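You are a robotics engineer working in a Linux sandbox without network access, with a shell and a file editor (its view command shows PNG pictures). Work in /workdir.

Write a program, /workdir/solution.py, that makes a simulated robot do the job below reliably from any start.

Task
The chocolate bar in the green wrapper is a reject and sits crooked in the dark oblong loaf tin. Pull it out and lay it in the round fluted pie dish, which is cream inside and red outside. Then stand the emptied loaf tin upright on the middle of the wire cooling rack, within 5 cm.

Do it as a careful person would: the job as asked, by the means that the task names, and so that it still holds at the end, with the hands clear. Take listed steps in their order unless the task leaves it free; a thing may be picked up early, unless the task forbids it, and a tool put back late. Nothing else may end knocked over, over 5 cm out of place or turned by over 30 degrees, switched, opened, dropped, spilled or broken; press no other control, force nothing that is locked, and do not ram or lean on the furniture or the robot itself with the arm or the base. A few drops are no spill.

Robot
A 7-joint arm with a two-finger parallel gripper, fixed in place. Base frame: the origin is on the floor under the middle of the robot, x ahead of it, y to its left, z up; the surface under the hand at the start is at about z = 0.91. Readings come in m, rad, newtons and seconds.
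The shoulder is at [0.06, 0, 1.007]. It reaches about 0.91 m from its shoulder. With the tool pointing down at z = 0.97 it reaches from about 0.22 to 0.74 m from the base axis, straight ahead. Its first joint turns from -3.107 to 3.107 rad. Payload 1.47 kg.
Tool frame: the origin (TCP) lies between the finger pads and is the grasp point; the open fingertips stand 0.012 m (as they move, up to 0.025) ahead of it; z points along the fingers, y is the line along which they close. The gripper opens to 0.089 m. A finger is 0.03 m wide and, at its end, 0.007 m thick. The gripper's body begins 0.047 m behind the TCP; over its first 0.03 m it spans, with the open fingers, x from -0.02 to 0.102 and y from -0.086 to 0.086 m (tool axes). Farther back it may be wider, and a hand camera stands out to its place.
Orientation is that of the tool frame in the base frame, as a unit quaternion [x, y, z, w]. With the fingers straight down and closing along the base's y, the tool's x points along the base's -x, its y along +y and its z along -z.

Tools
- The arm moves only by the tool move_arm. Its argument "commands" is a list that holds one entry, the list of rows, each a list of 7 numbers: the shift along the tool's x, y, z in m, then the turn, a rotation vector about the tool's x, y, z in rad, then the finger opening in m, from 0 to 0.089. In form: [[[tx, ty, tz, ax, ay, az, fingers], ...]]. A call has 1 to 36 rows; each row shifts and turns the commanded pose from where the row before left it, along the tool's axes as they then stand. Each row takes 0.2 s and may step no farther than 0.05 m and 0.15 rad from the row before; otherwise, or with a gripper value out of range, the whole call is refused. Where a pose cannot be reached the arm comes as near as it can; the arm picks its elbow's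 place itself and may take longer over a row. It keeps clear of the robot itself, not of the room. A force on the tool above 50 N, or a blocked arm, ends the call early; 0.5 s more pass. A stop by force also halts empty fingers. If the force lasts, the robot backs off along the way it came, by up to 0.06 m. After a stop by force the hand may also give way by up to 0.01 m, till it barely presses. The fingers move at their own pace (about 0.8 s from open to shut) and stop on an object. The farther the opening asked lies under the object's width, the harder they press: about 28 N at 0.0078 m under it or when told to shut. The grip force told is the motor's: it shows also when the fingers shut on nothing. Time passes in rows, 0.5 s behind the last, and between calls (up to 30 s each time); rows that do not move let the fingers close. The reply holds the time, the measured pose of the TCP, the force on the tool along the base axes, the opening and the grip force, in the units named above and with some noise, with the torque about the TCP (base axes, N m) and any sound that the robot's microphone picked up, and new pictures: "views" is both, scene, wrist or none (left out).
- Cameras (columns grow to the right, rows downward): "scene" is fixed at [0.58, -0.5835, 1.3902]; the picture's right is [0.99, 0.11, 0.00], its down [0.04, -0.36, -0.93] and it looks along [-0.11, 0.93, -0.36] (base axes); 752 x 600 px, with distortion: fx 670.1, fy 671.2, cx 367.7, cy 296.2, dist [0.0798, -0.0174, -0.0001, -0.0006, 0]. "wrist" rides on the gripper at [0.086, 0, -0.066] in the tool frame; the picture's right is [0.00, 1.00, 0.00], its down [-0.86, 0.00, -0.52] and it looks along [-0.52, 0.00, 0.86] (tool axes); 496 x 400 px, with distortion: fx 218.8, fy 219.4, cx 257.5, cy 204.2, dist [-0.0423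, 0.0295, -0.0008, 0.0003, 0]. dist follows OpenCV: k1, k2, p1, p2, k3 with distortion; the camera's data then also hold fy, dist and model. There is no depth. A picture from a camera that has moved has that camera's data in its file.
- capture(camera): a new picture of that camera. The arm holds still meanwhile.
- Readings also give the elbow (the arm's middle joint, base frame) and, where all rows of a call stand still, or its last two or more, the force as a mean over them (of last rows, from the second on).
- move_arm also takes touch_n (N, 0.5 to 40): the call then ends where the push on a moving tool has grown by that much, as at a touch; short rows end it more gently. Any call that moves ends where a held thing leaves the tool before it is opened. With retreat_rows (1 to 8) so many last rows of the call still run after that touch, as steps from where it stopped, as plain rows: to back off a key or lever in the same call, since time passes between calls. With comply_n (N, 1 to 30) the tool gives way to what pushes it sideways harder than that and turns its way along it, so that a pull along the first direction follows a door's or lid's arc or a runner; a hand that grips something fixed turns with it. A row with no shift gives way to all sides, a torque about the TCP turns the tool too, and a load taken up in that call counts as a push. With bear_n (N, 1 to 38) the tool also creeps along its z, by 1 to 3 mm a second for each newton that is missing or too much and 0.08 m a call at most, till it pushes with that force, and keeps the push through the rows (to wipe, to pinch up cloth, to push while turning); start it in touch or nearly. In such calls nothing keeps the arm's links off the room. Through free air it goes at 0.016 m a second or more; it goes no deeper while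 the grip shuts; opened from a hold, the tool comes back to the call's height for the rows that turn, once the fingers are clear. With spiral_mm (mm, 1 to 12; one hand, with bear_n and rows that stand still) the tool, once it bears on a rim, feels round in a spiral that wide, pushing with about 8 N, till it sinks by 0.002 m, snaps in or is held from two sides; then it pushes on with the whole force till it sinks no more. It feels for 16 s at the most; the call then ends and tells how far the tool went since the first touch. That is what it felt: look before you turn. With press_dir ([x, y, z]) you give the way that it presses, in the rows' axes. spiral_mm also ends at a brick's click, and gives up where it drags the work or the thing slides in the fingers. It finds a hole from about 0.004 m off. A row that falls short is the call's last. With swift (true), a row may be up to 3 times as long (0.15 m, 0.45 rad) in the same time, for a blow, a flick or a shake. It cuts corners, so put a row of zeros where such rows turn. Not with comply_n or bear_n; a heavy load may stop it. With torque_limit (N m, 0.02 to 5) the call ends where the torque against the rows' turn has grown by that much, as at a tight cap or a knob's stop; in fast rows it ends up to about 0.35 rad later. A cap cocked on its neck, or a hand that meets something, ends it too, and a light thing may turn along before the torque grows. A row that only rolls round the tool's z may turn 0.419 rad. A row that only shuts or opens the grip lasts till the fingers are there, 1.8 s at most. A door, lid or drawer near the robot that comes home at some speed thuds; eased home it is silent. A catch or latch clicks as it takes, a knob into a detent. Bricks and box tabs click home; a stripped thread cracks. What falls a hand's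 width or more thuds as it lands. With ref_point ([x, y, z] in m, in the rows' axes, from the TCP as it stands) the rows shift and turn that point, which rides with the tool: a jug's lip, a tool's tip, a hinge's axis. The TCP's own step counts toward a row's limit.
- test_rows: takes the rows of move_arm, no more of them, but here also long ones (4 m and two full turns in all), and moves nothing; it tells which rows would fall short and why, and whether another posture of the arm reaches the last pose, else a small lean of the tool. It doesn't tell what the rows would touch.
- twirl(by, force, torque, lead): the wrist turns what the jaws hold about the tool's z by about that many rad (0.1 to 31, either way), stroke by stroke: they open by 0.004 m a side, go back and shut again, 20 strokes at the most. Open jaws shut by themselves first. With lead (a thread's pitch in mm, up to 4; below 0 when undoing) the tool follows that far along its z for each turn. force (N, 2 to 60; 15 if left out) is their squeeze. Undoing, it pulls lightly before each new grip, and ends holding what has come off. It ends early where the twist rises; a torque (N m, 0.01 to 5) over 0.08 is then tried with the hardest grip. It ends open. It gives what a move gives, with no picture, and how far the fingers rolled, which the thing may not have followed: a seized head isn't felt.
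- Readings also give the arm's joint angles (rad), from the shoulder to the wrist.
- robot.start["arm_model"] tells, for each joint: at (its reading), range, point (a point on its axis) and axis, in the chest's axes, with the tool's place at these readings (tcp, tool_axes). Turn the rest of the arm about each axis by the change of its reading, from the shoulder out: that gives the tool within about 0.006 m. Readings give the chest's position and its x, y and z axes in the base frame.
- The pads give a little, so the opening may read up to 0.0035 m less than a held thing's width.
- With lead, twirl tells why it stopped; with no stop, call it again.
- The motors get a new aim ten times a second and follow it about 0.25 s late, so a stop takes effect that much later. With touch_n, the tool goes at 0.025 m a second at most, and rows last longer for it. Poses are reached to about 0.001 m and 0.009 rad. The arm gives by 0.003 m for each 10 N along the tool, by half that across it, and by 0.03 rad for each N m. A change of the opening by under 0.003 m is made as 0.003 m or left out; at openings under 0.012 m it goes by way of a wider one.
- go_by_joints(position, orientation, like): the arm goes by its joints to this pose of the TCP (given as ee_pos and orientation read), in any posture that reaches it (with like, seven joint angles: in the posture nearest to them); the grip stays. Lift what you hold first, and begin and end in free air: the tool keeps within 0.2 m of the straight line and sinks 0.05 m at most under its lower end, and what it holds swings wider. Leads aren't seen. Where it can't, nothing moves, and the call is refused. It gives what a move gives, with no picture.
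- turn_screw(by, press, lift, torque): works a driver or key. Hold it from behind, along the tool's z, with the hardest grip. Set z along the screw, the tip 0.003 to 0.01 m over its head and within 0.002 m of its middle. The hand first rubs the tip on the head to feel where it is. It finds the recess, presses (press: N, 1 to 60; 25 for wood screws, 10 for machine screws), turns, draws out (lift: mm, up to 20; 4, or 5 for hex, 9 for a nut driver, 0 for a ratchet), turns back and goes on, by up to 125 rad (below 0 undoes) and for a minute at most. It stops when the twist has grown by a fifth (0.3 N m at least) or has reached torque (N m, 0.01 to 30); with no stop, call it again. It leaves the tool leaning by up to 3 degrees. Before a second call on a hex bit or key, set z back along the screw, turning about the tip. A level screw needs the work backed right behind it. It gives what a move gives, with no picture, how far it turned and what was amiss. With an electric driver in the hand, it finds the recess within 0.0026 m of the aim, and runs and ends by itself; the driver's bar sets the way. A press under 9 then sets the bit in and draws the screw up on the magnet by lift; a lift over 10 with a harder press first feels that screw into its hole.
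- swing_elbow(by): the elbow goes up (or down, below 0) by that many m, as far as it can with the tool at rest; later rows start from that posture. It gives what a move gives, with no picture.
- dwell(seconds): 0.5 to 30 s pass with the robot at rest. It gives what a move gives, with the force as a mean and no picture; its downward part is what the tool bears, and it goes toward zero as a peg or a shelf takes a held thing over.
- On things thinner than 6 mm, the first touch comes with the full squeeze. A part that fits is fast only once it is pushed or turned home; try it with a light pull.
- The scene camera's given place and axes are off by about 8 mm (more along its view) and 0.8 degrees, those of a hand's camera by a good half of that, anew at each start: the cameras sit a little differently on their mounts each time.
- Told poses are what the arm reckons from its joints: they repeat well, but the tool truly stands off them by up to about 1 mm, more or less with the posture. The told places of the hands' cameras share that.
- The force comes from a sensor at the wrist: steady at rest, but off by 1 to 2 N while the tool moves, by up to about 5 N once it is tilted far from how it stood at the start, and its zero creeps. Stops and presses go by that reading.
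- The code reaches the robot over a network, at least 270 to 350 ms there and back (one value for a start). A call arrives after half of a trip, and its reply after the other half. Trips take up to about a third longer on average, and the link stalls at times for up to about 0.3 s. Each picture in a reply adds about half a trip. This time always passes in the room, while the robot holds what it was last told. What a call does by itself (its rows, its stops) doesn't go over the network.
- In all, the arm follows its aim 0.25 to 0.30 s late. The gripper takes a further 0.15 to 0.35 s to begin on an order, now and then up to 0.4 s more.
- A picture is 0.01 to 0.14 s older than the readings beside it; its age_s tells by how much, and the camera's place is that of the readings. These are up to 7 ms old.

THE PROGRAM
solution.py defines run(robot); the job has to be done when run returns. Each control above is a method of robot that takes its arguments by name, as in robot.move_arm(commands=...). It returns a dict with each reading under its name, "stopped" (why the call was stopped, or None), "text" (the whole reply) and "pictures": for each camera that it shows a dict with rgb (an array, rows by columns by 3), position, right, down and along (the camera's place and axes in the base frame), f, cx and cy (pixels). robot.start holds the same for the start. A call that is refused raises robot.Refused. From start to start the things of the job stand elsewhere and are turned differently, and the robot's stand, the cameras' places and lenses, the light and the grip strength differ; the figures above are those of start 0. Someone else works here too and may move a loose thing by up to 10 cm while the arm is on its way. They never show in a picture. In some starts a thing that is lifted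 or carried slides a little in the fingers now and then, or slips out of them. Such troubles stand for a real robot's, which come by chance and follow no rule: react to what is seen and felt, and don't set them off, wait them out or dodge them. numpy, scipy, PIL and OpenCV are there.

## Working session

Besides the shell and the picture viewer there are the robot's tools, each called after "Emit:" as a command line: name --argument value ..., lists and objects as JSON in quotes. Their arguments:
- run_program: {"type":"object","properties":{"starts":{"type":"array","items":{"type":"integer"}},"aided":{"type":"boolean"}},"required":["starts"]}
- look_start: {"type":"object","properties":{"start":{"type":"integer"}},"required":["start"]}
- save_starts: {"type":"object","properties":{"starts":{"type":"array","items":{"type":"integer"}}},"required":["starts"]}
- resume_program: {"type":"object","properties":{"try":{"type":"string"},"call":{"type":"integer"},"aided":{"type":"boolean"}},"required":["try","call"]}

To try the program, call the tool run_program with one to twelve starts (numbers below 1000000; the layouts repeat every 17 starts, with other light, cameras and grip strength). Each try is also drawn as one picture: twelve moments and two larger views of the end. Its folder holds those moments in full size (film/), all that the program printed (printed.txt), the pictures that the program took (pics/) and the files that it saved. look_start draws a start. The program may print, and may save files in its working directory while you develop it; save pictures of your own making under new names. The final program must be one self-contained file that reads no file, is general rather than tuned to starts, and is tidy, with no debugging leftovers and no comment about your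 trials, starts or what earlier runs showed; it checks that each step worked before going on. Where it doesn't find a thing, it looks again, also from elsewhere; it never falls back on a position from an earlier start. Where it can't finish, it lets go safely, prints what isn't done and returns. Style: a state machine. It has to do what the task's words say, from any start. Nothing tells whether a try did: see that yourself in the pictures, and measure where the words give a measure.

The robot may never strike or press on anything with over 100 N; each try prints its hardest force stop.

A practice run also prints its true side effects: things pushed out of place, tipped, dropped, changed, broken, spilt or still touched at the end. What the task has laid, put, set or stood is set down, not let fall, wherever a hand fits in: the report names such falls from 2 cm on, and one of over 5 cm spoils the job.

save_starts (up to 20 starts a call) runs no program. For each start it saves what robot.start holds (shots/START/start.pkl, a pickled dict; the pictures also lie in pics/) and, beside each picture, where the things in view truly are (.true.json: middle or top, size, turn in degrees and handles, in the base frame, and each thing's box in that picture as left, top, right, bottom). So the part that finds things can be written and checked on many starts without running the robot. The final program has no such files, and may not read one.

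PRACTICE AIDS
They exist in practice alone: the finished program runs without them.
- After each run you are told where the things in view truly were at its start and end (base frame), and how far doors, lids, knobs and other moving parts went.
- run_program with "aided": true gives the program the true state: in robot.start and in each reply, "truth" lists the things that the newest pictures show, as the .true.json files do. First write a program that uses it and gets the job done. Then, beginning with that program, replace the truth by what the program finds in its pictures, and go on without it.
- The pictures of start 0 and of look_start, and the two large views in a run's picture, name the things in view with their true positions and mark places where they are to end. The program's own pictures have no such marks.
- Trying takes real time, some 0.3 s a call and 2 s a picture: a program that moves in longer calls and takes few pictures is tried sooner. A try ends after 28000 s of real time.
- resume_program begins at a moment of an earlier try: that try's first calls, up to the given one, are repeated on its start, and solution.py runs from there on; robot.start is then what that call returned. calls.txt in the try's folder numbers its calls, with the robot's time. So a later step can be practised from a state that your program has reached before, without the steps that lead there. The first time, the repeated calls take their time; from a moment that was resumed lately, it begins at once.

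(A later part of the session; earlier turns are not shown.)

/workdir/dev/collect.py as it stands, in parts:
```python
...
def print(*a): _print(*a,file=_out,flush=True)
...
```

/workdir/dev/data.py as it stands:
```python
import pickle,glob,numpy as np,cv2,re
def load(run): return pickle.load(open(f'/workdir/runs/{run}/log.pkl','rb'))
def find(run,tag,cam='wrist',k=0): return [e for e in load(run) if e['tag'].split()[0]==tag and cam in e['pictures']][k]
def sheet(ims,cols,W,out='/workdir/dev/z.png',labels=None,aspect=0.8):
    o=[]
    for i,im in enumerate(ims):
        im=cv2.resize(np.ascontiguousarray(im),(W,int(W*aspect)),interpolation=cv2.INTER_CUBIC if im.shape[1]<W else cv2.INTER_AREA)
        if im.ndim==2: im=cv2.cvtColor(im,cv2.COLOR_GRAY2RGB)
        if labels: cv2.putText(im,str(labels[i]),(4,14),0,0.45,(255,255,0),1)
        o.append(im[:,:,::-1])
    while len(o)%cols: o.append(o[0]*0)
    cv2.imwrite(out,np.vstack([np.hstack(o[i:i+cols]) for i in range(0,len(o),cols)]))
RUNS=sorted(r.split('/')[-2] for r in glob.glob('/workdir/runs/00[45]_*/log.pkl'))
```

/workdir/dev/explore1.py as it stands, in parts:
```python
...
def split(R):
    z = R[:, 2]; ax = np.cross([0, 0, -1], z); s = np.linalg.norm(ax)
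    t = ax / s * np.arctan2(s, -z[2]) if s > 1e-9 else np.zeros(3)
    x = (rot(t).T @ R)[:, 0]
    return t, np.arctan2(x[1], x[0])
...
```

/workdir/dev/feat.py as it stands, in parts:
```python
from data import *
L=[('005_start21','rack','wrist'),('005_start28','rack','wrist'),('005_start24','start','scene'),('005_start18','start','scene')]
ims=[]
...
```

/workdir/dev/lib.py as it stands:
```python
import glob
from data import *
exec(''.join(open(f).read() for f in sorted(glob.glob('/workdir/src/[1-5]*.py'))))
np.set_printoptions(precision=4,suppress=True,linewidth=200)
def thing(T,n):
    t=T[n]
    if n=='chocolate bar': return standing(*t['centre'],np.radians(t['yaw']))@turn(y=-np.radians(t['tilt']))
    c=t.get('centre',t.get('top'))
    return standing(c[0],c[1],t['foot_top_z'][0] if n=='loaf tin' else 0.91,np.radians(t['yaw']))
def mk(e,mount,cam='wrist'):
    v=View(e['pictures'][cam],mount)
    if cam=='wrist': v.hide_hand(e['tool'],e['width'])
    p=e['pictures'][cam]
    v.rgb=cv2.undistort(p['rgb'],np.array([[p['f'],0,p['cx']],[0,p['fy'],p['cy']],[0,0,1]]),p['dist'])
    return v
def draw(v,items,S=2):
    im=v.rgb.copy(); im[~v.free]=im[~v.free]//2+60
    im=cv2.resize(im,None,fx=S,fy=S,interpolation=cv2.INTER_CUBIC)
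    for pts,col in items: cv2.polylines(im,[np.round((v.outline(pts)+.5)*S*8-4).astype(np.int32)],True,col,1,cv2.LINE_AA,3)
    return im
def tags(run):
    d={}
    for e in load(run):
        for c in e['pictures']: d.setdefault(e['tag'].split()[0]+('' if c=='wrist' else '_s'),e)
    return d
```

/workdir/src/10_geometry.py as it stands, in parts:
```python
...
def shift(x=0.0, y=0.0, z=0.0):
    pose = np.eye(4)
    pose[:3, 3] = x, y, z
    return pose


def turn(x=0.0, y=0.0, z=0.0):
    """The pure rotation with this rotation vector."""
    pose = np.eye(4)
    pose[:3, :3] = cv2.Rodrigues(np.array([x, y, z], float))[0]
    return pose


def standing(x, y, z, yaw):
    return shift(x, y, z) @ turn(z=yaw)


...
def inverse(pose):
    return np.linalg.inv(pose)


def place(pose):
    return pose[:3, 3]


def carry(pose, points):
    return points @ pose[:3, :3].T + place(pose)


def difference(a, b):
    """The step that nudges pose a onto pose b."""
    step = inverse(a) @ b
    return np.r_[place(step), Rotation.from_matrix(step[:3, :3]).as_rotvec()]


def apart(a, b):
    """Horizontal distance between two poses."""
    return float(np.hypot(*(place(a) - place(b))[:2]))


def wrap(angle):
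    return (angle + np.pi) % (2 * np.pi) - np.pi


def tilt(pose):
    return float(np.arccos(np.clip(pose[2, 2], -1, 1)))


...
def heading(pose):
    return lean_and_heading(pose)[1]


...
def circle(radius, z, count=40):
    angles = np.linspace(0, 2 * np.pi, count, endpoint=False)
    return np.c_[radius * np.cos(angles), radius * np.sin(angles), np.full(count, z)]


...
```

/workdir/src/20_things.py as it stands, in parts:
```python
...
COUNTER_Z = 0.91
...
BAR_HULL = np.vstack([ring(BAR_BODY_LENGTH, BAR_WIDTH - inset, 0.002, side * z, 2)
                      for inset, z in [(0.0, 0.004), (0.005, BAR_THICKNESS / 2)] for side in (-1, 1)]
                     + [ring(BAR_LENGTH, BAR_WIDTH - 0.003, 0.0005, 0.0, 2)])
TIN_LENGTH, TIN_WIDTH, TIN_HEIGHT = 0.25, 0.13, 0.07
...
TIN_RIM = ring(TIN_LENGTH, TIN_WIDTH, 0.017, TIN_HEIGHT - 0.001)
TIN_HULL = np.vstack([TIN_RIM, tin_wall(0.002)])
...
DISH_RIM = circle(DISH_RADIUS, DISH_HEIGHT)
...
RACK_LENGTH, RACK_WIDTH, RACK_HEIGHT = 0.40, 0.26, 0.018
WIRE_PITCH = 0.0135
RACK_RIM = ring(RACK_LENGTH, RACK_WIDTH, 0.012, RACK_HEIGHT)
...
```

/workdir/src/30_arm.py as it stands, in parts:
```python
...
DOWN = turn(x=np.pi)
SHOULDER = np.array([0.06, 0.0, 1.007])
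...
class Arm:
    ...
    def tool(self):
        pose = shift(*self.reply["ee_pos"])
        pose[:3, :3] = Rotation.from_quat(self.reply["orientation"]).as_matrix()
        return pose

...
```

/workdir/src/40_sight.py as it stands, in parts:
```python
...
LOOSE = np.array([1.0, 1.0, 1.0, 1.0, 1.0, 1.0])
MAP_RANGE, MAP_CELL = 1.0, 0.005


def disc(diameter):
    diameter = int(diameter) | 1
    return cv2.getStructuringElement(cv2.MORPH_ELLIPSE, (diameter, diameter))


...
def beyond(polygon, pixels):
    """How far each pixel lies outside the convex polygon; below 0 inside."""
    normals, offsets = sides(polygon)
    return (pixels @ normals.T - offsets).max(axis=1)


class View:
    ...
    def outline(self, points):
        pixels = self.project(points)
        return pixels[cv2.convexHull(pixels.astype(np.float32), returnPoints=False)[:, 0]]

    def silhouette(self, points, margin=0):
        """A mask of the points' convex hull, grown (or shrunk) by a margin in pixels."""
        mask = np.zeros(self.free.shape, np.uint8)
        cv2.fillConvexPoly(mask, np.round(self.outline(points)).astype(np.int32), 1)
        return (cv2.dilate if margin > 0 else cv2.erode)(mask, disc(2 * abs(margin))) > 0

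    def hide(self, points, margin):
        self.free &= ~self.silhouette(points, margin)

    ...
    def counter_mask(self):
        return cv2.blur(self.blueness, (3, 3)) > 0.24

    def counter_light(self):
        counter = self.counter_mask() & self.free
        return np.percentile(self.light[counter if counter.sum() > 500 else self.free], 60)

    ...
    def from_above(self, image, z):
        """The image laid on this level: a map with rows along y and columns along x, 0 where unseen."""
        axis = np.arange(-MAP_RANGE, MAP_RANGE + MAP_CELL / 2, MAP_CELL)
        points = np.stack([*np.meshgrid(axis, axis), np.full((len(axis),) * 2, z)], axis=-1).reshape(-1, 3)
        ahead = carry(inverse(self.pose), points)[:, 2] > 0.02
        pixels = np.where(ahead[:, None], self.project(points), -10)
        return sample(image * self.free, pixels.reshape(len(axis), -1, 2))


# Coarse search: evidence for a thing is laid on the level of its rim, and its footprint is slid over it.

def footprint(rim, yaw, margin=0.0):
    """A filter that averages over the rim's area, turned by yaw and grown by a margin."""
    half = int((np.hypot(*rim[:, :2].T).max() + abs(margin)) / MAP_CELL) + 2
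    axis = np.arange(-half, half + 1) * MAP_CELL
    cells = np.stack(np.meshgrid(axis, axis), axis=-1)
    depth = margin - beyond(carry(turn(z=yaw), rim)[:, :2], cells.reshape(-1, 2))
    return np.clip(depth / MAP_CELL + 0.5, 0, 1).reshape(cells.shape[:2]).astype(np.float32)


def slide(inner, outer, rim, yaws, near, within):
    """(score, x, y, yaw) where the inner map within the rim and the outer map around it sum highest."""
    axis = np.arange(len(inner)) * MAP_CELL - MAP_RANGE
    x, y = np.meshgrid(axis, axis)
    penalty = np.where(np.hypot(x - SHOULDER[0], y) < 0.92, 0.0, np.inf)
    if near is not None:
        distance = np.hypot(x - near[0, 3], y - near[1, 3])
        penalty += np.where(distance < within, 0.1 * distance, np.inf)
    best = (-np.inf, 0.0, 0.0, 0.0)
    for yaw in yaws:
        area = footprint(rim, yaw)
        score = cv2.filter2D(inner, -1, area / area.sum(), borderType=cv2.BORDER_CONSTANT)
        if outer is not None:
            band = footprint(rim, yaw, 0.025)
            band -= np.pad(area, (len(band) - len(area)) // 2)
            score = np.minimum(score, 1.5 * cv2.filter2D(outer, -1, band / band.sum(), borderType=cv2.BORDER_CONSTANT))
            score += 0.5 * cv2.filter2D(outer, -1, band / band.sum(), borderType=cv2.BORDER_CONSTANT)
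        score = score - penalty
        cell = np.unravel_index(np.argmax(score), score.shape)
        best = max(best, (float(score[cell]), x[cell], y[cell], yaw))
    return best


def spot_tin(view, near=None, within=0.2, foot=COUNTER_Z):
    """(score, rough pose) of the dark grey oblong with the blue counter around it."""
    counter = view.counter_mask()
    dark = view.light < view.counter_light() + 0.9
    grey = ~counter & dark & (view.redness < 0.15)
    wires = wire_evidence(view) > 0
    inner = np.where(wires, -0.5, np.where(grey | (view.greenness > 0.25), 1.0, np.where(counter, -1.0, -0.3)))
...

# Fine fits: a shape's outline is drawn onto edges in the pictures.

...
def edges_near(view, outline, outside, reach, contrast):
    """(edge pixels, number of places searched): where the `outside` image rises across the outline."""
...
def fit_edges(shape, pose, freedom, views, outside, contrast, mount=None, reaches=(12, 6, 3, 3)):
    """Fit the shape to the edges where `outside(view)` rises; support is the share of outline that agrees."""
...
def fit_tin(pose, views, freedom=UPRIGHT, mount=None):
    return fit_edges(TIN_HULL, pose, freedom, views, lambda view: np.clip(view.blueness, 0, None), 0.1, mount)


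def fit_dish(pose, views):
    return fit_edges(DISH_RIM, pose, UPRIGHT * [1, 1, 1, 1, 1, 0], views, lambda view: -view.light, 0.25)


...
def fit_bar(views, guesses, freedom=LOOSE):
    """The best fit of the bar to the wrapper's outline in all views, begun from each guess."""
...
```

```bash
cd /workdir && python3 - <<'E'
s=open('src/40_sight.py').read()
a=s.index('# Coarse search:'); b=s.index('# Fine fits:')
new='''# Coarse search: evidence for a thing is laid on the level of its rim, and its footprint is slid over it.

def wire_evidence(view):
    """Toward +1 among thin grey lines on the blue counter, toward -1 on the bare counter, 0 elsewhere."""
    pitch = WIRE_PITCH * view.focal[0] / max(place(view.pose)[2] - COUNTER_Z - RACK_HEIGHT, 0.1)
    ground = cv2.morphologyEx(view.blueness, cv2.MORPH_CLOSE, disc(max(5, 0.7 * pitch)))
    blue = (cv2.erode(ground, disc(5)) > 0.18) & view.free
    window = (int(1.3 * pitch) | 1,) * 2
    density = cv2.blur((ground - view.blueness) * blue, window) / np.maximum(cv2.blur(1.0 * blue, window), 0.3)
    return blue * np.clip(density / (0.008 * min(pitch, 7) / 1.4) - 1, -0.7, 0.7) / 0.7


def footprint(rim, yaw, inset, outset):
    """A filter that averages over the part of the plane between these distances outside the turned rim."""
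    half = int((np.hypot(*rim[:, :2].T).max() + outset) / MAP_CELL) + 2
    axis = np.arange(-half, half + 1) * MAP_CELL
    distance = beyond(carry(turn(z=yaw), rim)[:, :2], np.stack(np.meshgrid(axis, axis), axis=-1).reshape(-1, 2))
    weights = np.clip(np.minimum(distance - inset, outset - distance) / MAP_CELL + 0.5, 0, 1)
    return (weights / weights.sum()).reshape(len(axis), -1).astype(np.float32)


def slide(views, evidence, rim, foot, yaws, near):
    """(score, pose) where the evidence speaks best for a thing with this rim.

    `evidence(view)` gives two images: how well each pixel suits the thing's inside and its
    surroundings. With `near`, only places around that pose count.
    """
    images = [evidence(view) for view in views]
    inner, outer = (np.clip(sum(view.from_above(pair[part], foot + rim[0, 2]) for view, pair in zip(views, images)), -1, 1)
                    for part in (0, 1))
    x, y = np.meshgrid(MAP_AXIS, MAP_AXIS)
    penalty = np.where(np.abs(np.hypot(x - SHOULDER[0], y) - 0.55) < 0.35, 0.0, np.inf)
    if near is not None:
        distance = np.hypot(x - near[0, 3], y - near[1, 3])
        penalty += np.where(distance < 0.2, 0.1 * distance, np.inf)

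    def best_at(yaw):
        score = (0.6 * cv2.filter2D(inner, -1, footprint(rim, yaw, -1.0, 0.0), borderType=cv2.BORDER_CONSTANT)
                 + 0.4 * cv2.filter2D(outer, -1, footprint(rim, yaw, 0.0, 0.025), borderType=cv2.BORDER_CONSTANT)
                 - penalty)
        cell = np.unravel_index(np.argmax(score), score.shape)
        return float(score[cell]), x[cell], y[cell], yaw

    *_, yaw = max(map(best_at, yaws))
    score, x, y, yaw = max(map(best_at, yaw + np.radians([-4, -2, 0, 2, 4] if len(yaws) > 1 else [0])))
    return score, standing(x, y, foot, yaw)


def tin_evidence(view):
    """The tin is dark grey, perhaps with the bar in it, and has the blue counter around it."""
    counter = view.counter_mask()
    dark = view.light < view.counter_light() + 0.8
    grey = ~counter & dark & (view.redness < 0.1) & (view.blueness > -0.15)
    ground = counter | (wire_evidence(view) > 0)
    inner = np.where(view.greenness > 0.25, 1.0, np.where(ground, -1.0, np.where(grey, 1.0, -0.5)))
    return inner, np.where(ground, 1.0, np.where(grey, -1.0, 0.2))


def dish_evidence(view):
    """The dish is pale, perhaps with the bar in it, and has red or the blue counter around it."""
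    pale = (view.light > view.counter_light() + 0.3) & (view.blueness < 0.1) & (view.redness < 0.2)
    green, ground = view.greenness > 0.25, view.counter_mask() | (view.redness > 0.5)
    return np.where(green, 0.5, np.where(pale, 1.0, -1.0)), np.where(ground, 1.0, np.where(pale, -1.0, 0.2))


def rack_evidence(view):
    wires = wire_evidence(view)
    return wires, -wires


def spot_tin(views, near=None):
    return slide(views, tin_evidence, TIN_RIM, COUNTER_Z, HALF_TURN, near)


def spot_dish(views, near=None):
    return slide(views, dish_evidence, DISH_RIM, COUNTER_Z, [0.0], near)


def spot_rack(views, near=None):
    return slide(views, rack_evidence, RACK_RIM, COUNTER_Z, HALF_TURN, near)


'''
s=s[:a]+new+s[b:]
s=s.replace("MAP_RANGE, MAP_CELL = 1.0, 0.005\n","MAP_RANGE, MAP_CELL = 1.1, 0.005\nMAP_AXIS = np.arange(-MAP_RANGE, MAP_RANGE + MAP_CELL / 2, MAP_CELL)\nHALF_TURN = np.radians(np.arange(0, 180, 9))\n")
s=s.replace('''        axis = np.arange(-MAP_RANGE, MAP_RANGE + MAP_CELL / 2, MAP_CELL)
        points = np.stack([*np.meshgrid(axis, axis), np.full((len(axis),) * 2, z)], axis=-1).reshape(-1, 3)
''','''        x, y = np.meshgrid(MAP_AXIS, MAP_AXIS)
        points = np.c_[x.ravel(), y.ravel(), np.full(x.size, z)]
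''').replace("pixels.reshape(len(axis), -1, 2))\n\n\n# Coarse","pixels.reshape(*x.shape, 2))\n\n\n# Coarse")
open('src/40_sight.py','w').write(s)
E
cd dev && cat > t3.py <<'E'
from lib import *
import time,sys
from multiprocessing import Pool
M=pickle.load(open('mounts.pkl','rb'))
def err(a,b): return '%3.0f/%2.0f'%(apart(a,b)*1e3,abs(wrap(2*(heading(a)-heading(b))))/2*57.3)
def one(r):
    D=tags(r); o=r[9:].ljust(3); m=M.get(r,np.zeros(6)); t0=time.time()
    for n,sp,fit,ts in [('loaf tin',spot_tin,fit_tin,['tinA','tin','end']),('pie dish',spot_dish,fit_dish,['dish','dish2']),('rack',spot_rack,None,['rack','end'])]:
        for t in ts:
            if t not in D: o+=' '*(24 if fit else 14); continue
            e=D[t]; v=mk(e,m); tr=thing(e['truth'],n); s,p=sp([v]); o+=' | %.2f %s'%(s,err(p,tr) if n!='pie dish' else '%3.0f'%(apart(p,tr)*1e3))
            if fit:
                if t=='end': p=shift(z=RACK_HEIGHT)@p
                f=fit(p,[v]); o+=' %.2f %2.0f'%(f.support,apart(f.pose,tr)*1e3)
        o+=' #'
    return o+' %.0fs'%(time.time()-t0)
cv2.setNumThreads(1)
for l in Pool(2).map(one,RUNS): print(l)
E
OMP_NUM_THREADS=1 python3 t3.py
```

```text
0   | 0.76   4/ 0 0.78  2 | 0.84   5/ 0 0.86  0 | 0.52   9/ 1 0.56  4 # | 0.68   4 0.87  1 | 0.60   4 0.89  1 # | 0.68   3/ 1 | 0.45   3/ 1 # 3s
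2   | 0.86   2/ 1 0.88  1 | 0.95   2/ 1 1.00  1 | 0.80   5/ 0 0.76 12 # | 0.57   5 0.89  1 | 0.49   4 0.89  0 # | 0.65   1/ 1 | 0.53   1/ 1 # 3s
5   | 0.86   3/ 0 0.88  1 | 0.95   3/ 0 1.00  1 | 0.49  54/ 1 0.47 49 # | 0.64   5 0.92  1 | 0.59   2 0.92  1 # | 0.53   8/ 1 | 0.24   4/ 1 # 3s
18  | 0.91   1/ 0 1.00  0 | 0.90   1/ 0 1.00  0 | 0.63   4/ 1 0.68  2 # | 0.80   2 1.00  1 | 0.83   2 1.00  1 # | 0.80   3/ 1 | 0.50   3/ 1 # 3s
19  | 0.85   2/ 1 0.88  0 | 0.92   2/ 1 1.00  0 | 0.52   9/ 1 0.58  2 # | 0.57   4 0.88  1 | 0.48   4 0.86  1 # | 0.59   1/ 1 | 0.44   1/ 1 # 3s
20  | 0.83   1/ 0 0.90  1 | 0.93   1/ 0 1.00  0 | 0.55  71/ 0 0.49 58 # | 0.76   0 0.97  0 | 0.69   0 0.94  0 # | 0.52   3/ 0 | 0.38   3/ 0 # 3s
21  | 0.83   3/ 0 0.90  1 | 0.90   2/ 0 1.00  1 | 0.58  54/ 1 0.51 37 # | 0.68   3 0.82  0 | 0.60   2 0.81  0 # | 0.70   1/ 1 | 0.45   1/ 1 # 3s
24  | 0.89   1/ 0 0.90  1 | 0.97   1/ 0 1.00  0 | 0.54  38/ 1 0.54 31 # | 0.72   1 0.88  1 | 0.63   1 0.85  1 # | 0.65   4/ 0 | 0.39   4/ 0 # 3s
25  | 0.85   2/ 0 0.90  2 | 0.92   2/ 0 1.00  1 | 0.49  49/ 1 0.49 43 # | 0.70   3 0.91  1 | 0.62   3 0.89  0 # | 0.52   6/ 1 | 0.25   1/ 1 # 3s
27  | 0.69   4/ 1 0.61  1 | 0.67   3/ 1 0.66  1 | 0.69  11/ 2 0.90  2 # | 0.80   0 1.00  0 | 0.74   0 1.00  0 # | 0.81   3/ 0 | 0.47   3/ 0 # 3s
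28  | 0.70   7/ 1 0.68  1 | 0.77   7/ 1 0.76  0 | 0.46 362/87 0.50 343 # | 0.78   3 0.99  1 | 0.70   3 0.96  0 # | 0.62   6/ 1 | 0.25   5/ 2 # 3s
29  | 0.85   1/ 1 0.89  1 | 0.95   1/ 1 1.00  1 | 0.54  11/ 2 0.56  2 # | 0.75   2 0.96  1 | 0.67   2 0.92  1 # | 0.57   1/ 0 | 0.44   1/ 0 # 3s
30  | 0.86   3/ 1 0.90  2 | 0.94   4/ 1 1.00  1 | 0.51  66/ 0 0.53 53 # | 0.70   1 0.89  0 | 0.64   1 0.92  1 # | 0.66   2/ 2 | 0.46   2/ 0 # 3s
32  | 0.87   1/ 0 0.90  1 | 0.96   1/ 0 1.00  0 | 0.75   2/ 1 0.69  8 # | 0.60   5 0.90  1 | 0.54   5 0.90  1 # | 0.72   1/ 1 | 0.28   5/ 1 # 3s
33  | 0.74   3/ 1 0.69  1 | 0.81   3/ 1 0.80  1 | 0.59   1/ 1 0.74  3 # | 0.77   3 0.97  1 | 0.70   3 0.98  1 # | 0.66   2/ 1 | 0.48   2/ 1 # 3s
```

```bash
cd /workdir/dev && cat > t2.py <<'E'
from lib import *
M=pickle.load(open('mounts.pkl','rb'));ims=[]
for r in ['005_start28','005_start20','005_start30']:
    e=find(r,'end');v=mk(e,M[r]); g=lambda a,lo,hi:np.clip((a-lo)/(hi-lo)*255,0,255).astype(np.uint8)
    i,o=tin_evidence(v); s,p=spot_tin([v])
    ims+=[draw(v,[(carry(thing(e['truth'],'loaf tin'),TIN_HULL),(0,255,0)),(carry(p,TIN_RIM),(255,0,0))]),g(cv2.morphologyEx(v.blueness,cv2.MORPH_CLOSE,disc(5)),-.2,.8),g(i,-1,1),g(wire_evidence(v),-1,1)]
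sheet(ims,4,450)
E
python3 t2.py
```

```text
(no output)
```

View /workdir/dev/z.png

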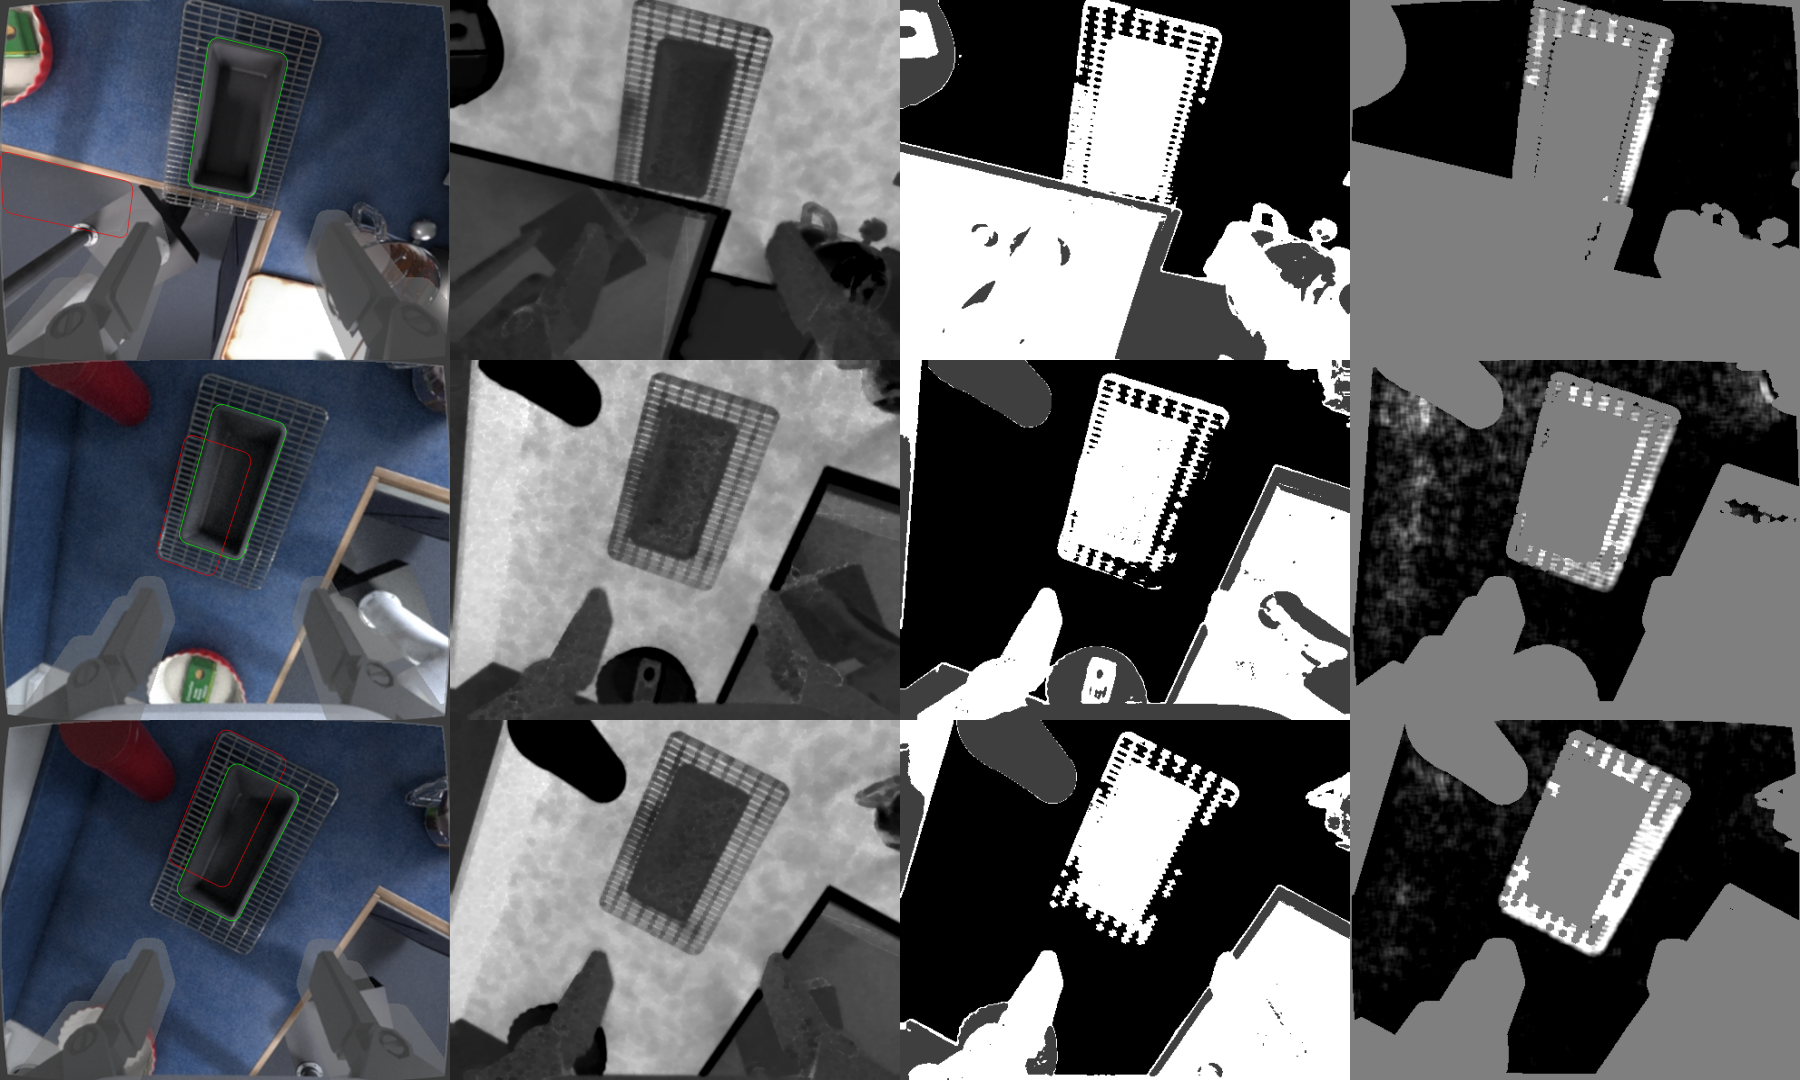

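```bash
cd /workdir && python3 - <<'E'
s=open('src/40_sight.py').read()
a=s.index('def tin_evidence'); b=s.index('def dish_evidence')
s=s[:a]+'''def tin_evidence(view):
    """The tin is dark grey, perhaps with the bar in it; the counter around it is blue even through the rack."""
    blue = np.clip((cv2.GaussianBlur(view.blueness, (0, 0), 2) - 0.11) / 0.07, -1, 1)
    unlike = (blue < 0) & ((view.light > view.counter_light() + 0.8) | (view.redness > 0.1) | (view.blueness < -0.15))
    return np.where(view.greenness > 0.25, 1.0, np.where(unlike, -0.5, -blue)), np.where(unlike, 0.2, blue)


'''+s[b:]
s=s.replace("(cv2.erode(ground, disc(5)) > 0.18)","(cv2.erode(ground, disc(3)) > 0.15)")
s=s.replace('''    return fit_edges(TIN_HULL, pose, freedom, views, lambda view: np.clip(view.blueness, 0, None), 0.1, mount)''','''    def colour(view):
        return cv2.morphologyEx(np.clip(np.abs(view.blueness), 0, 0.45), cv2.MORPH_CLOSE, disc(5))
    return fit_edges(TIN_HULL, pose, freedom, views, colour, 0.07, mount)''')
open('src/40_sight.py','w').write(s)
E
cd dev; OMP_NUM_THREADS=1 python3 t3.py
```

```text
0   | 0.76   3/ 0 0.88  2 | 0.83   2/ 0 0.99  0 | 0.69   2/ 1 0.60  5 # | 0.68   4 0.87  1 | 0.60   4 0.89  1 # | 0.78   3/ 1 | 0.50   3/ 1 # 3s
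2   | 0.86   2/ 1 0.89  1 | 0.95   2/ 1 1.00  1 | 0.84   5/ 0 0.80 12 # | 0.57   5 0.89  1 | 0.49   4 0.89  0 # | 0.77   1/ 1 | 0.65   1/ 1 # 3s
5   | 0.86   3/ 0 0.89  1 | 0.94   3/ 0 1.00  1 | 0.63   9/ 1 0.80  5 # | 0.64   5 0.92  1 | 0.59   2 0.92  1 # | 0.62   4/ 1 | 0.27   4/ 1 # 3s
18  | 0.90   1/ 0 1.00  0 | 0.89   1/ 0 1.00  0 | 0.75   3/ 1 0.76  2 # | 0.80   2 1.00  1 | 0.83   2 1.00  1 # | 0.83   3/ 1 | 0.53   3/ 1 # 3s
19  | 0.85   2/ 1 0.88  0 | 0.91   2/ 1 1.00  0 | 0.69   2/ 1 0.65  3 # | 0.57   4 0.88  1 | 0.48   4 0.86  1 # | 0.70   1/ 1 | 0.49   1/ 1 # 3s
20  | 0.84   1/ 0 0.90  1 | 0.92   1/ 0 1.00  0 | 0.65   0/ 2 0.53  4 # | 0.76   0 0.97  0 | 0.69   0 0.94  0 # | 0.63   3/ 0 | 0.41   3/ 0 # 3s
21  | 0.83   3/ 0 0.91  1 | 0.90   2/ 0 1.00  1 | 0.64   2/ 1 0.61  1 # | 0.68   3 0.82  0 | 0.60   2 0.81  0 # | 0.80   8/ 1 | 0.51   6/ 1 # 3s
24  | 0.87   1/ 0 0.91  1 | 0.94   1/ 0 1.00  0 | 0.66   6/ 1 0.55  7 # | 0.72   1 0.88  1 | 0.63   1 0.85  1 # | 0.72   4/ 0 | 0.41   4/ 0 # 3s
25  | 0.84   2/ 0 0.90  2 | 0.92   2/ 0 1.00  1 | 0.61   9/ 1 0.58  5 # | 0.70   3 0.91  1 | 0.62   3 0.89  0 # | 0.57   1/ 1 | 0.28   1/ 1 # 3s
27  | 0.71   3/ 1 0.70  1 | 0.69   2/ 1 0.70  1 | 0.82  12/ 2 0.97  2 # | 0.80   0 1.00  0 | 0.74   0 1.00  0 # | 0.85   3/ 0 | 0.49   2/ 0 # 3s
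28  | 0.69   7/ 1 0.73  1 | 0.76   1/ 1 0.81  1 | 0.68   7/ 2 0.80  5 # | 0.78   3 0.99  1 | 0.70   3 0.96  0 # | 0.67   3/ 1 | 0.29   2/ 1 # 3s
29  | 0.85   1/ 1 0.89  1 | 0.94   1/ 1 1.00  1 | 0.69   4/ 0 0.58  3 # | 0.75   2 0.96  1 | 0.67   2 0.92  1 # | 0.68   1/ 0 | 0.49   1/ 0 # 3s
30  | 0.85   3/ 1 0.91  2 | 0.94   4/ 1 1.00  1 | 0.67   1/ 0 0.72  1 # | 0.70   1 0.89  0 | 0.64   1 0.92  1 # | 0.77   9/ 2 | 0.50   2/ 2 # 3s
32  | 0.86   1/ 0 0.90  1 | 0.93   1/ 0 1.00  1 | 0.87   3/ 1 0.81  7 # | 0.60   5 0.90  1 | 0.54   5 0.90  1 # | 0.79   1/ 1 | 0.42   5/ 1 # 3s
33  | 0.73   7/ 1 0.89  1 | 0.80   7/ 1 1.00  1 | 0.71   4/ 1 0.84  3 # | 0.77   3 0.97  1 | 0.70   3 0.98  1 # | 0.78   2/ 1 | 0.53   6/ 1 # 3s
```

```bash
cd /workdir/dev && cat > t4.py <<'E'
from lib import *
from multiprocessing import Pool
M=pickle.load(open('mounts.pkl','rb'))
def bluefrac(v,p):
    m=v.silhouette(carry(p,TIN_HULL),-6)&v.free
    return (v.counter_mask()&m).sum()/max(m.sum(),1)
def one(r):
    o=r[9:].ljust(3); m=M.get(r,np.zeros(6)); exp=None; grip=None
    for e in load(r):
        t=e['tag'].split()[0]
        if 'wrist' not in e['pictures']: continue
        if t=='tin': exp=thing(e['truth'],'loaf tin'); v0=mk(e,m); o+=' #'
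        if t in('tinhover3','tinat') or (t.startswith('tinhover') and apart(exp,thing(e['truth'],'loaf tin'))>.003):
            v=mk(e,m); f=fit_tin(exp,[v]); tr=thing(e['truth'],'loaf tin')
            o+=' | %s mv%2.0f s%.2f d%.0f b%.3f'%(t[3:],apart(exp,tr)*1e3,f.support,apart(f.pose,exp)*1e3,bluefrac(v,exp))
            if t=='tinat': grip=inverse(exp)@e['tool']
        if t in('tinlift','overrack') and grip is not None:
            v=mk(e,m); p=e['tool']@inverse(grip); f=fit_tin(p,[v],np.array([.0,.002,.002,.03,.01,.003]))
            d=difference(p,f.pose)
            o+=' | %s T%.0f b%.3f s%.2f %s'%(t,e['truth']['loaf tin'].get('tilt',0),bluefrac(v,p),f.support,(d[2:5]*[1e3,57,57]).round(0))
    return o
cv2.setNumThreads(1)
for l in Pool(2).map(one,RUNS[3:]): print(l)
E
OMP_NUM_THREADS=1 python3 t4.py
```

```text
18  # | hover3 mv91 s0.25 d14 b0.359 # | hover3 mv 0 s0.49 d8 b0.000 | at mv 0 s0.54 d15 b0.000 | tinlift T3 b0.000 s0.58 [ 1. -3.  0.] | overrack T0 b0.012 s0.99 [ 3.  7. -0.]
19  # | hover3 mv 0 s0.78 d2 b0.000 | at mv 0 s0.65 d18 b0.000 | tinlift T4 b0.007 s0.49 [ 3. -0. -0.] | overrack T4 b0.002 s0.98 [5. 4. 0.]
20  # | hover3 mv 0 s0.78 d0 b0.000 | at mv 0 s0.62 d13 b0.000 | tinlift T3 b0.000 s0.47 [1. 1. 0.] | overrack T4 b0.000 s0.93 [3. 5. 0.]
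21  # | hover3 mv89 s0.00 d0 b0.662 # | hover3 mv 0 s0.59 d6 b0.000 | at mv 0 s0.42 d4 b0.000 | tinlift T4 b0.000 s0.49 [1. 0. 0.] | overrack T5 b0.097 s0.43 [-1.  3. -0.]
24  # | hover3 mv52 s0.42 d10 b0.392 # | hover3 mv 0 s0.66 d2 b0.000 | at mv 0 s0.44 d3 b0.007 | tinlift T3 b0.000 s0.55 [ 12. -11.   1.] | overrack T3 b0.008 s0.96 [ 4. -7. -2.]
25  # | hover3 mv 0 s0.78 d2 b0.000 | at mv 0 s0.84 d4 b0.000 | tinlift T4 b0.000 s0.46 [-0.  1.  0.] | overrack T5 b0.000 s0.42 [-0.  1.  0.]
27  # | hover3 mv 0 s0.96 d0 b0.000 | at mv 0 s0.71 d9 b0.000 | tinlift T4 b0.000 s1.00 [ 8.  2. -0.] | overrack T4 b0.000 s1.00 [ 5.  4. -0.]
28  # | hover3 mv 0 s0.60 d11 b0.000 | at mv 0 s0.71 d16 b0.000 | tinlift T4 b0.000 s0.46 [ 0. -0.  0.] | overrack T4 b0.000 s0.56 [ 5.  3. -1.]
29  # | hover3 mv69 s0.47 d14 b0.441 # | hover3 mv 0 s0.73 d2 b0.000 | at mv 0 s0.72 d15 b0.000 | tinlift T4 b0.000 s0.58 [ 7. -1. -0.] | overrack T3 b0.000 s0.99 [ 5. -3. -0.]
30  # | hover3 mv 0 s0.91 d0 b0.000 | at mv 0 s0.83 d14 b0.000 | tinlift T4 b0.000 s0.46 [-0.  1.  1.] | overrack T4 b0.000 s1.00 [5. 4. 0.]
32  # | hover3 mv 0 s0.62 d3 b0.000 | at mv 0 s0.58 d9 b0.000 | tinlift T19 b0.102 s0.24 [-5.  1. -4.] | overrack T21 b0.177 s0.18 [ 5. -0. -1.]
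33  # | hover3 mv94 s0.94 d94 b0.020 # | hover3 mv 0 s0.58 d3 b0.000 | at mv 0 s0.75 d20 b0.000 | tinlift T3 b0.000 s0.46 [ 0. -0. -0.] | overrack T4 b0.000 s0.99 [ 7. -2. -0.]
```

```bash
cd /workdir/dev && cat > t2.py <<'E'
from lib import *
M=pickle.load(open('mounts.pkl','rb'));ims=[]
for r,t,k in [('005_start18','tinhover3',1),('005_start28','tinhover3',0),('005_start21','tinhover3',1),('005_start33','tinat',0),('005_start21','overrack',0),('005_start32','tinlift',0)]:
    e=find(r,t,k=k);v=mk(e,M[r]); p=thing(e['truth'],'loaf tin')
    if t in('overrack','tinlift'):
        a=find(r,'tinat'); p=e['tool']@inverse(a['tool'])@thing(a['truth'],'loaf tin')
    im=draw(v,[(carry(p,TIN_HULL),(0,255,0)),(carry(fit_tin(p,[v]).pose,TIN_HULL),(255,0,0))])
    px,_=edges_near(v,v.outline(carry(p,TIN_HULL)),cv2.morphologyEx(np.clip(np.abs(v.blueness),0,.45),cv2.MORPH_CLOSE,disc(5)),12,.07)
    for q in px: cv2.circle(im,tuple(int(c) for c in (q+.5)*2),1,(255,255,0),-1)
    ims.append(im)
sheet(ims,3,620)
E
python3 t2.py
```

```text
(no output)
```

View /workdir/dev/z.png

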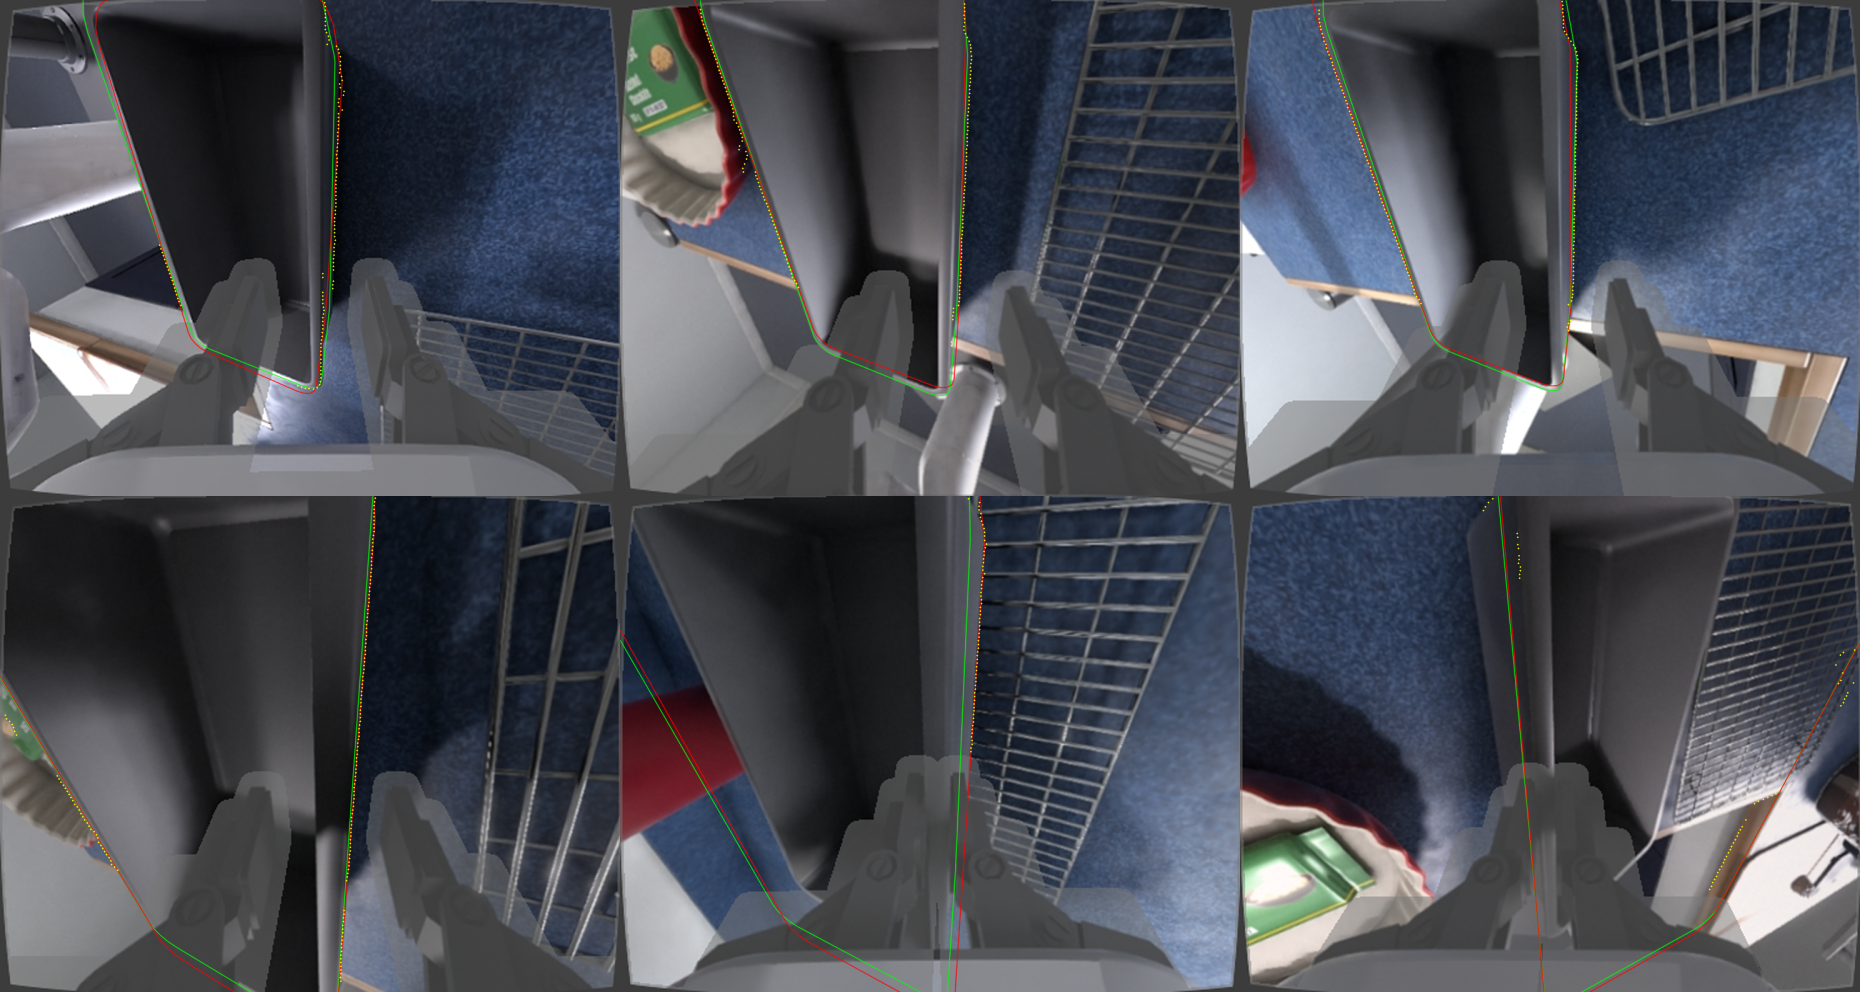

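```bash
cd /workdir && cat >> src/40_sight.py <<'E'


def hanging_tin(view, tool, grip):
    """The held tin's pose: from its pose at the grip it may have slid out and swung about the flange."""
    tin, (inner, _) = tool @ inverse(grip), tin_evidence(view)
    flange = shift(0, np.sign(grip[1, 3]) * TIN_WIDTH / 2, TIN_HEIGHT)
    poses = [shift(*slid * tool[:3, 2]) @ tin @ flange @ turn(x=np.sign(grip[1, 3]) * swing) @ inverse(flange)
             for slid in np.arange(0, 0.036, 0.005) for swing in np.radians(np.arange(0, 36, 3))]
    return max(poses, key=lambda pose: np.minimum(inner, 0.5)[view.silhouette(carry(pose, TIN_HULL)) & view.free].sum())
E
cd dev && cat > t4.py <<'E'
from lib import *
from multiprocessing import Pool
M=pickle.load(open('mounts.pkl','rb'))
low=lambda p:carry(p,TIN_HULL)[:,2].min()
def one(r):
    o=r[9:].ljust(3); m=M.get(r,np.zeros(6)); exp=None; grip=None; bg=None
    for e in load(r):
        t=e['tag'].split()[0]
        if 'wrist' not in e['pictures']: continue
        if t=='tin': exp=thing(e['truth'],'loaf tin'); o+='\n   '
        if t in('tinhover3','tinat'):
            v=mk(e,m); s,p=spot_tin([v],exp); tr=thing(e['truth'],'loaf tin')
            o+=' | %s mv%2.0f s%.2f d%.0f/%.0f'%(t[3:],apart(exp,tr)*1e3,s,apart(p,exp)*1e3,abs(wrap(2*(heading(p)-heading(exp))))*28.6)
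            if t=='tinat': grip=inverse(exp)@e['tool']
        if t in('tinlift','overrack') and grip is not None:
            v=mk(e,m); p=e['tool']@inverse(grip); h=hanging_tin(v,e['tool'],grip); T=e['truth']['loaf tin']
            o+=' | %s T%.0f/%.0f est %.0f/%.0f'%(t,T.get('tilt',0),(low(p)-T['foot_top_z'][0])*1e3,tilt(h)*57.3,(low(p)-low(h))*1e3)
            if t=='overrack':
                v.hide(carry(h,TIN_HULL),8); R=thing(e['truth'],'rack'); s,q=spot_rack([v],R); o+=' rack s%.2f d%.0f'%(s,apart(q,R)*1e3)
        if t=='barat': bg=inverse(thing(e['truth'],'chocolate bar'))@e['tool']; d=difference(DOWN,bg)
        if t in('barlift','overdish') and e['width']>.07:
            v=mk(e,m); p=e['tool']@inverse(bg); f=fit_bar([v],[p],np.array([.01,0,.005,0,.2,0])); c=np.array(e['truth']['chocolate bar']['centre'])
            o+=' | %s s%.2f slid%s err%s tilt%.0f/%.0f'%(t,f.support,(difference(p,f.pose)[[0,2,4]]*[1e3,1e3,57]).round(0),((c-place(f.pose))@p[:3,:3]*1e3).round(0),tilt(f.pose)*57.3,e['truth']['chocolate bar'].get('tilt',0))
            if t=='overdish':
                v.hide(carry(f.pose,BAR_HULL),8); R=thing(e['truth'],'pie dish'); s,q=spot_dish([v],R); f=fit_dish(q,[v]); o+=' dish s%.2f d%.0f s%.2f d%.0f'%(s,apart(q,R)*1e3,f.support,apart(f.pose,R)*1e3)
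    return o
cv2.setNumThreads(1)
for l in Pool(2).map(one,RUNS[4:]): print(l)
E
OMP_NUM_THREADS=1 python3 t4.py
```

```text
19  | barlift s0.61 slid[-2. -9.  6.] err[1. 0. 7.] tilt29/33 | overdish s0.62 slid[ -2. -11.   8.] err[2. 1. 9.] tilt8/2 dish s0.21 d199 s0.00 d199
    | hover3 mv 0 s0.63 d2/1 | at mv 0 s0.36 d6/3 | tinlift T4/2 est 0/0 | overrack T4/3 est 1/0 rack s0.16 d10
20  | barlift s0.88 slid[-1. -5. -1.] err[0. 0. 4.] tilt37/36 | overdish s0.95 slid[-1. -3.  1.] err[ 1. -0.  3.] tilt0/0 dish s0.31 d0 s0.67 d1
    | hover3 mv 0 s0.38 d6/0 | at mv 0 s0.17 d30/20 | tinlift T3/3 est 0/14 | overrack T4/3 est 0/0 rack s0.15 d25
21  | barlift s0.88 slid[-0. -4. -1.] err[ 0. -1.  3.] tilt36/36 | overdish s0.95 slid[-0. -2.  1.] err[ 1. -0.  2.] tilt1/0 dish s0.22 d3 s0.59 d1
    | hover3 mv89 s0.50 d86/4
    | hover3 mv 0 s0.48 d4/2 | at mv 0 s0.25 d32/22 | tinlift T4/3 est 0/14 | overrack T5/25 est 3/24 rack s0.17 d65
24  | barlift s0.76 slid[-1. -5.  1.] err[ 1. -1.  5.] tilt35/36 | overdish s0.82 slid[-2. -4.  2.] err[ 1. -1.  3.] tilt2/0 dish s0.32 d1 s0.68 d1
    | hover3 mv52 s0.42 d54/0
    | hover3 mv 0 s0.47 d3/0 | at mv 0 s0.31 d20/5 | tinlift T3/16 est 1/0 | overrack T3/15 est 4/6 rack s0.18 d8
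25  | barlift s0.80 slid[ 0. -5.  1.] err[-0. -1.  4.] tilt35/36 | overdish s0.65 slid[ 0. -3.  0.] err[ 0. -1.  2.] tilt1/1 dish s0.21 d3 s0.57 d1
    | hover3 mv 0 s0.43 d2/0 | at mv 0 s0.18 d4/0 | tinlift T4/2 est 6/16 | overrack T5/4 est 1/0 rack s0.14 d6
27  | barlift s0.80 slid[-0. -8.  7.] err[-1.  1.  7.] tilt29/36 | overdish s0.87 slid[-0. -9.  6.] err[-0.  0.  7.] tilt6/0 dish s0.26 d173 s0.00 d173
    | hover3 mv 0 s0.54 d2/2 | at mv 0 s0.36 d10/2 | tinlift T4/3 est 3/38 | overrack T4/3 est 0/0 rack s0.18 d9
28  | barlift s0.88 slid[-0. -3.  0.] err[0. 1. 3.] tilt36/36 | overdish s0.94 slid[-0. -2. -0.] err[-0.  0.  3.] tilt0/0 dish s0.22 d3 s0.63 d1
    | hover3 mv 0 s0.35 d7/3 | at mv 0 s0.14 d31/26 | tinlift T4/3 est 3/15 | overrack T4/3 est 2/14 rack s0.15 d5
29  | barlift s0.93 slid[-0. -3.  0.] err[0. 0. 3.] tilt36/36 | overdish s0.85 slid[-0. -4. -1.] err[0. 0. 4.] tilt0/1 dish s0.10 d3 s0.83 d2
    | hover3 mv69 s0.32 d65/1
    | hover3 mv 0 s0.43 d2/1 | at mv 0 s0.14 d25/24 | tinlift T4/3 est 3/6 | overrack T3/2 est 0/0 rack s0.15 d10
30  | barlift s0.91 slid[-1. -4.  4.] err[ 1. -0.  4.] tilt32/36 | overdish s0.84 slid[-1. -6.  4.] err[ 1. -1.  6.] tilt3/0 dish s0.23 d140 s0.00 d140
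    | hover3 mv 0 s0.58 d3/1 | at mv 0 s0.28 d11/1 | tinlift T4/3 est 0/0 | overrack T4/3 est 1/0 rack s0.17 d9
32  | barlift s0.87 slid[ 1. -4. -1.] err[-0. -0.  4.] tilt37/36 | overdish s0.96 slid[-1. -6.  1.] err[0. 0. 1.] tilt2/1 dish s0.24 d3 s0.77 d1
    | hover3 mv 0 s0.49 d1/0 | at mv 0 s0.36 d13/2 | tinlift T19/70 est 18/63 | overrack T21/72 est 18/63 rack s0.35 d46
33  | barlift s0.93 slid[-1. -3. -0.] err[0. 0. 3.] tilt36/36 | overdish s0.88 slid[-2. -3. -0.] err[1. 1. 3.] tilt1/1 dish s0.23 d3 s0.85 d2
    | hover3 mv94 s0.42 d96/1
    | hover3 mv 0 s0.40 d9/0 | at mv 0 s0.12 d2/0 | tinlift T3/2 est 0/0 | overrack T4/3 est 1/0 rack s0.16 d7
```

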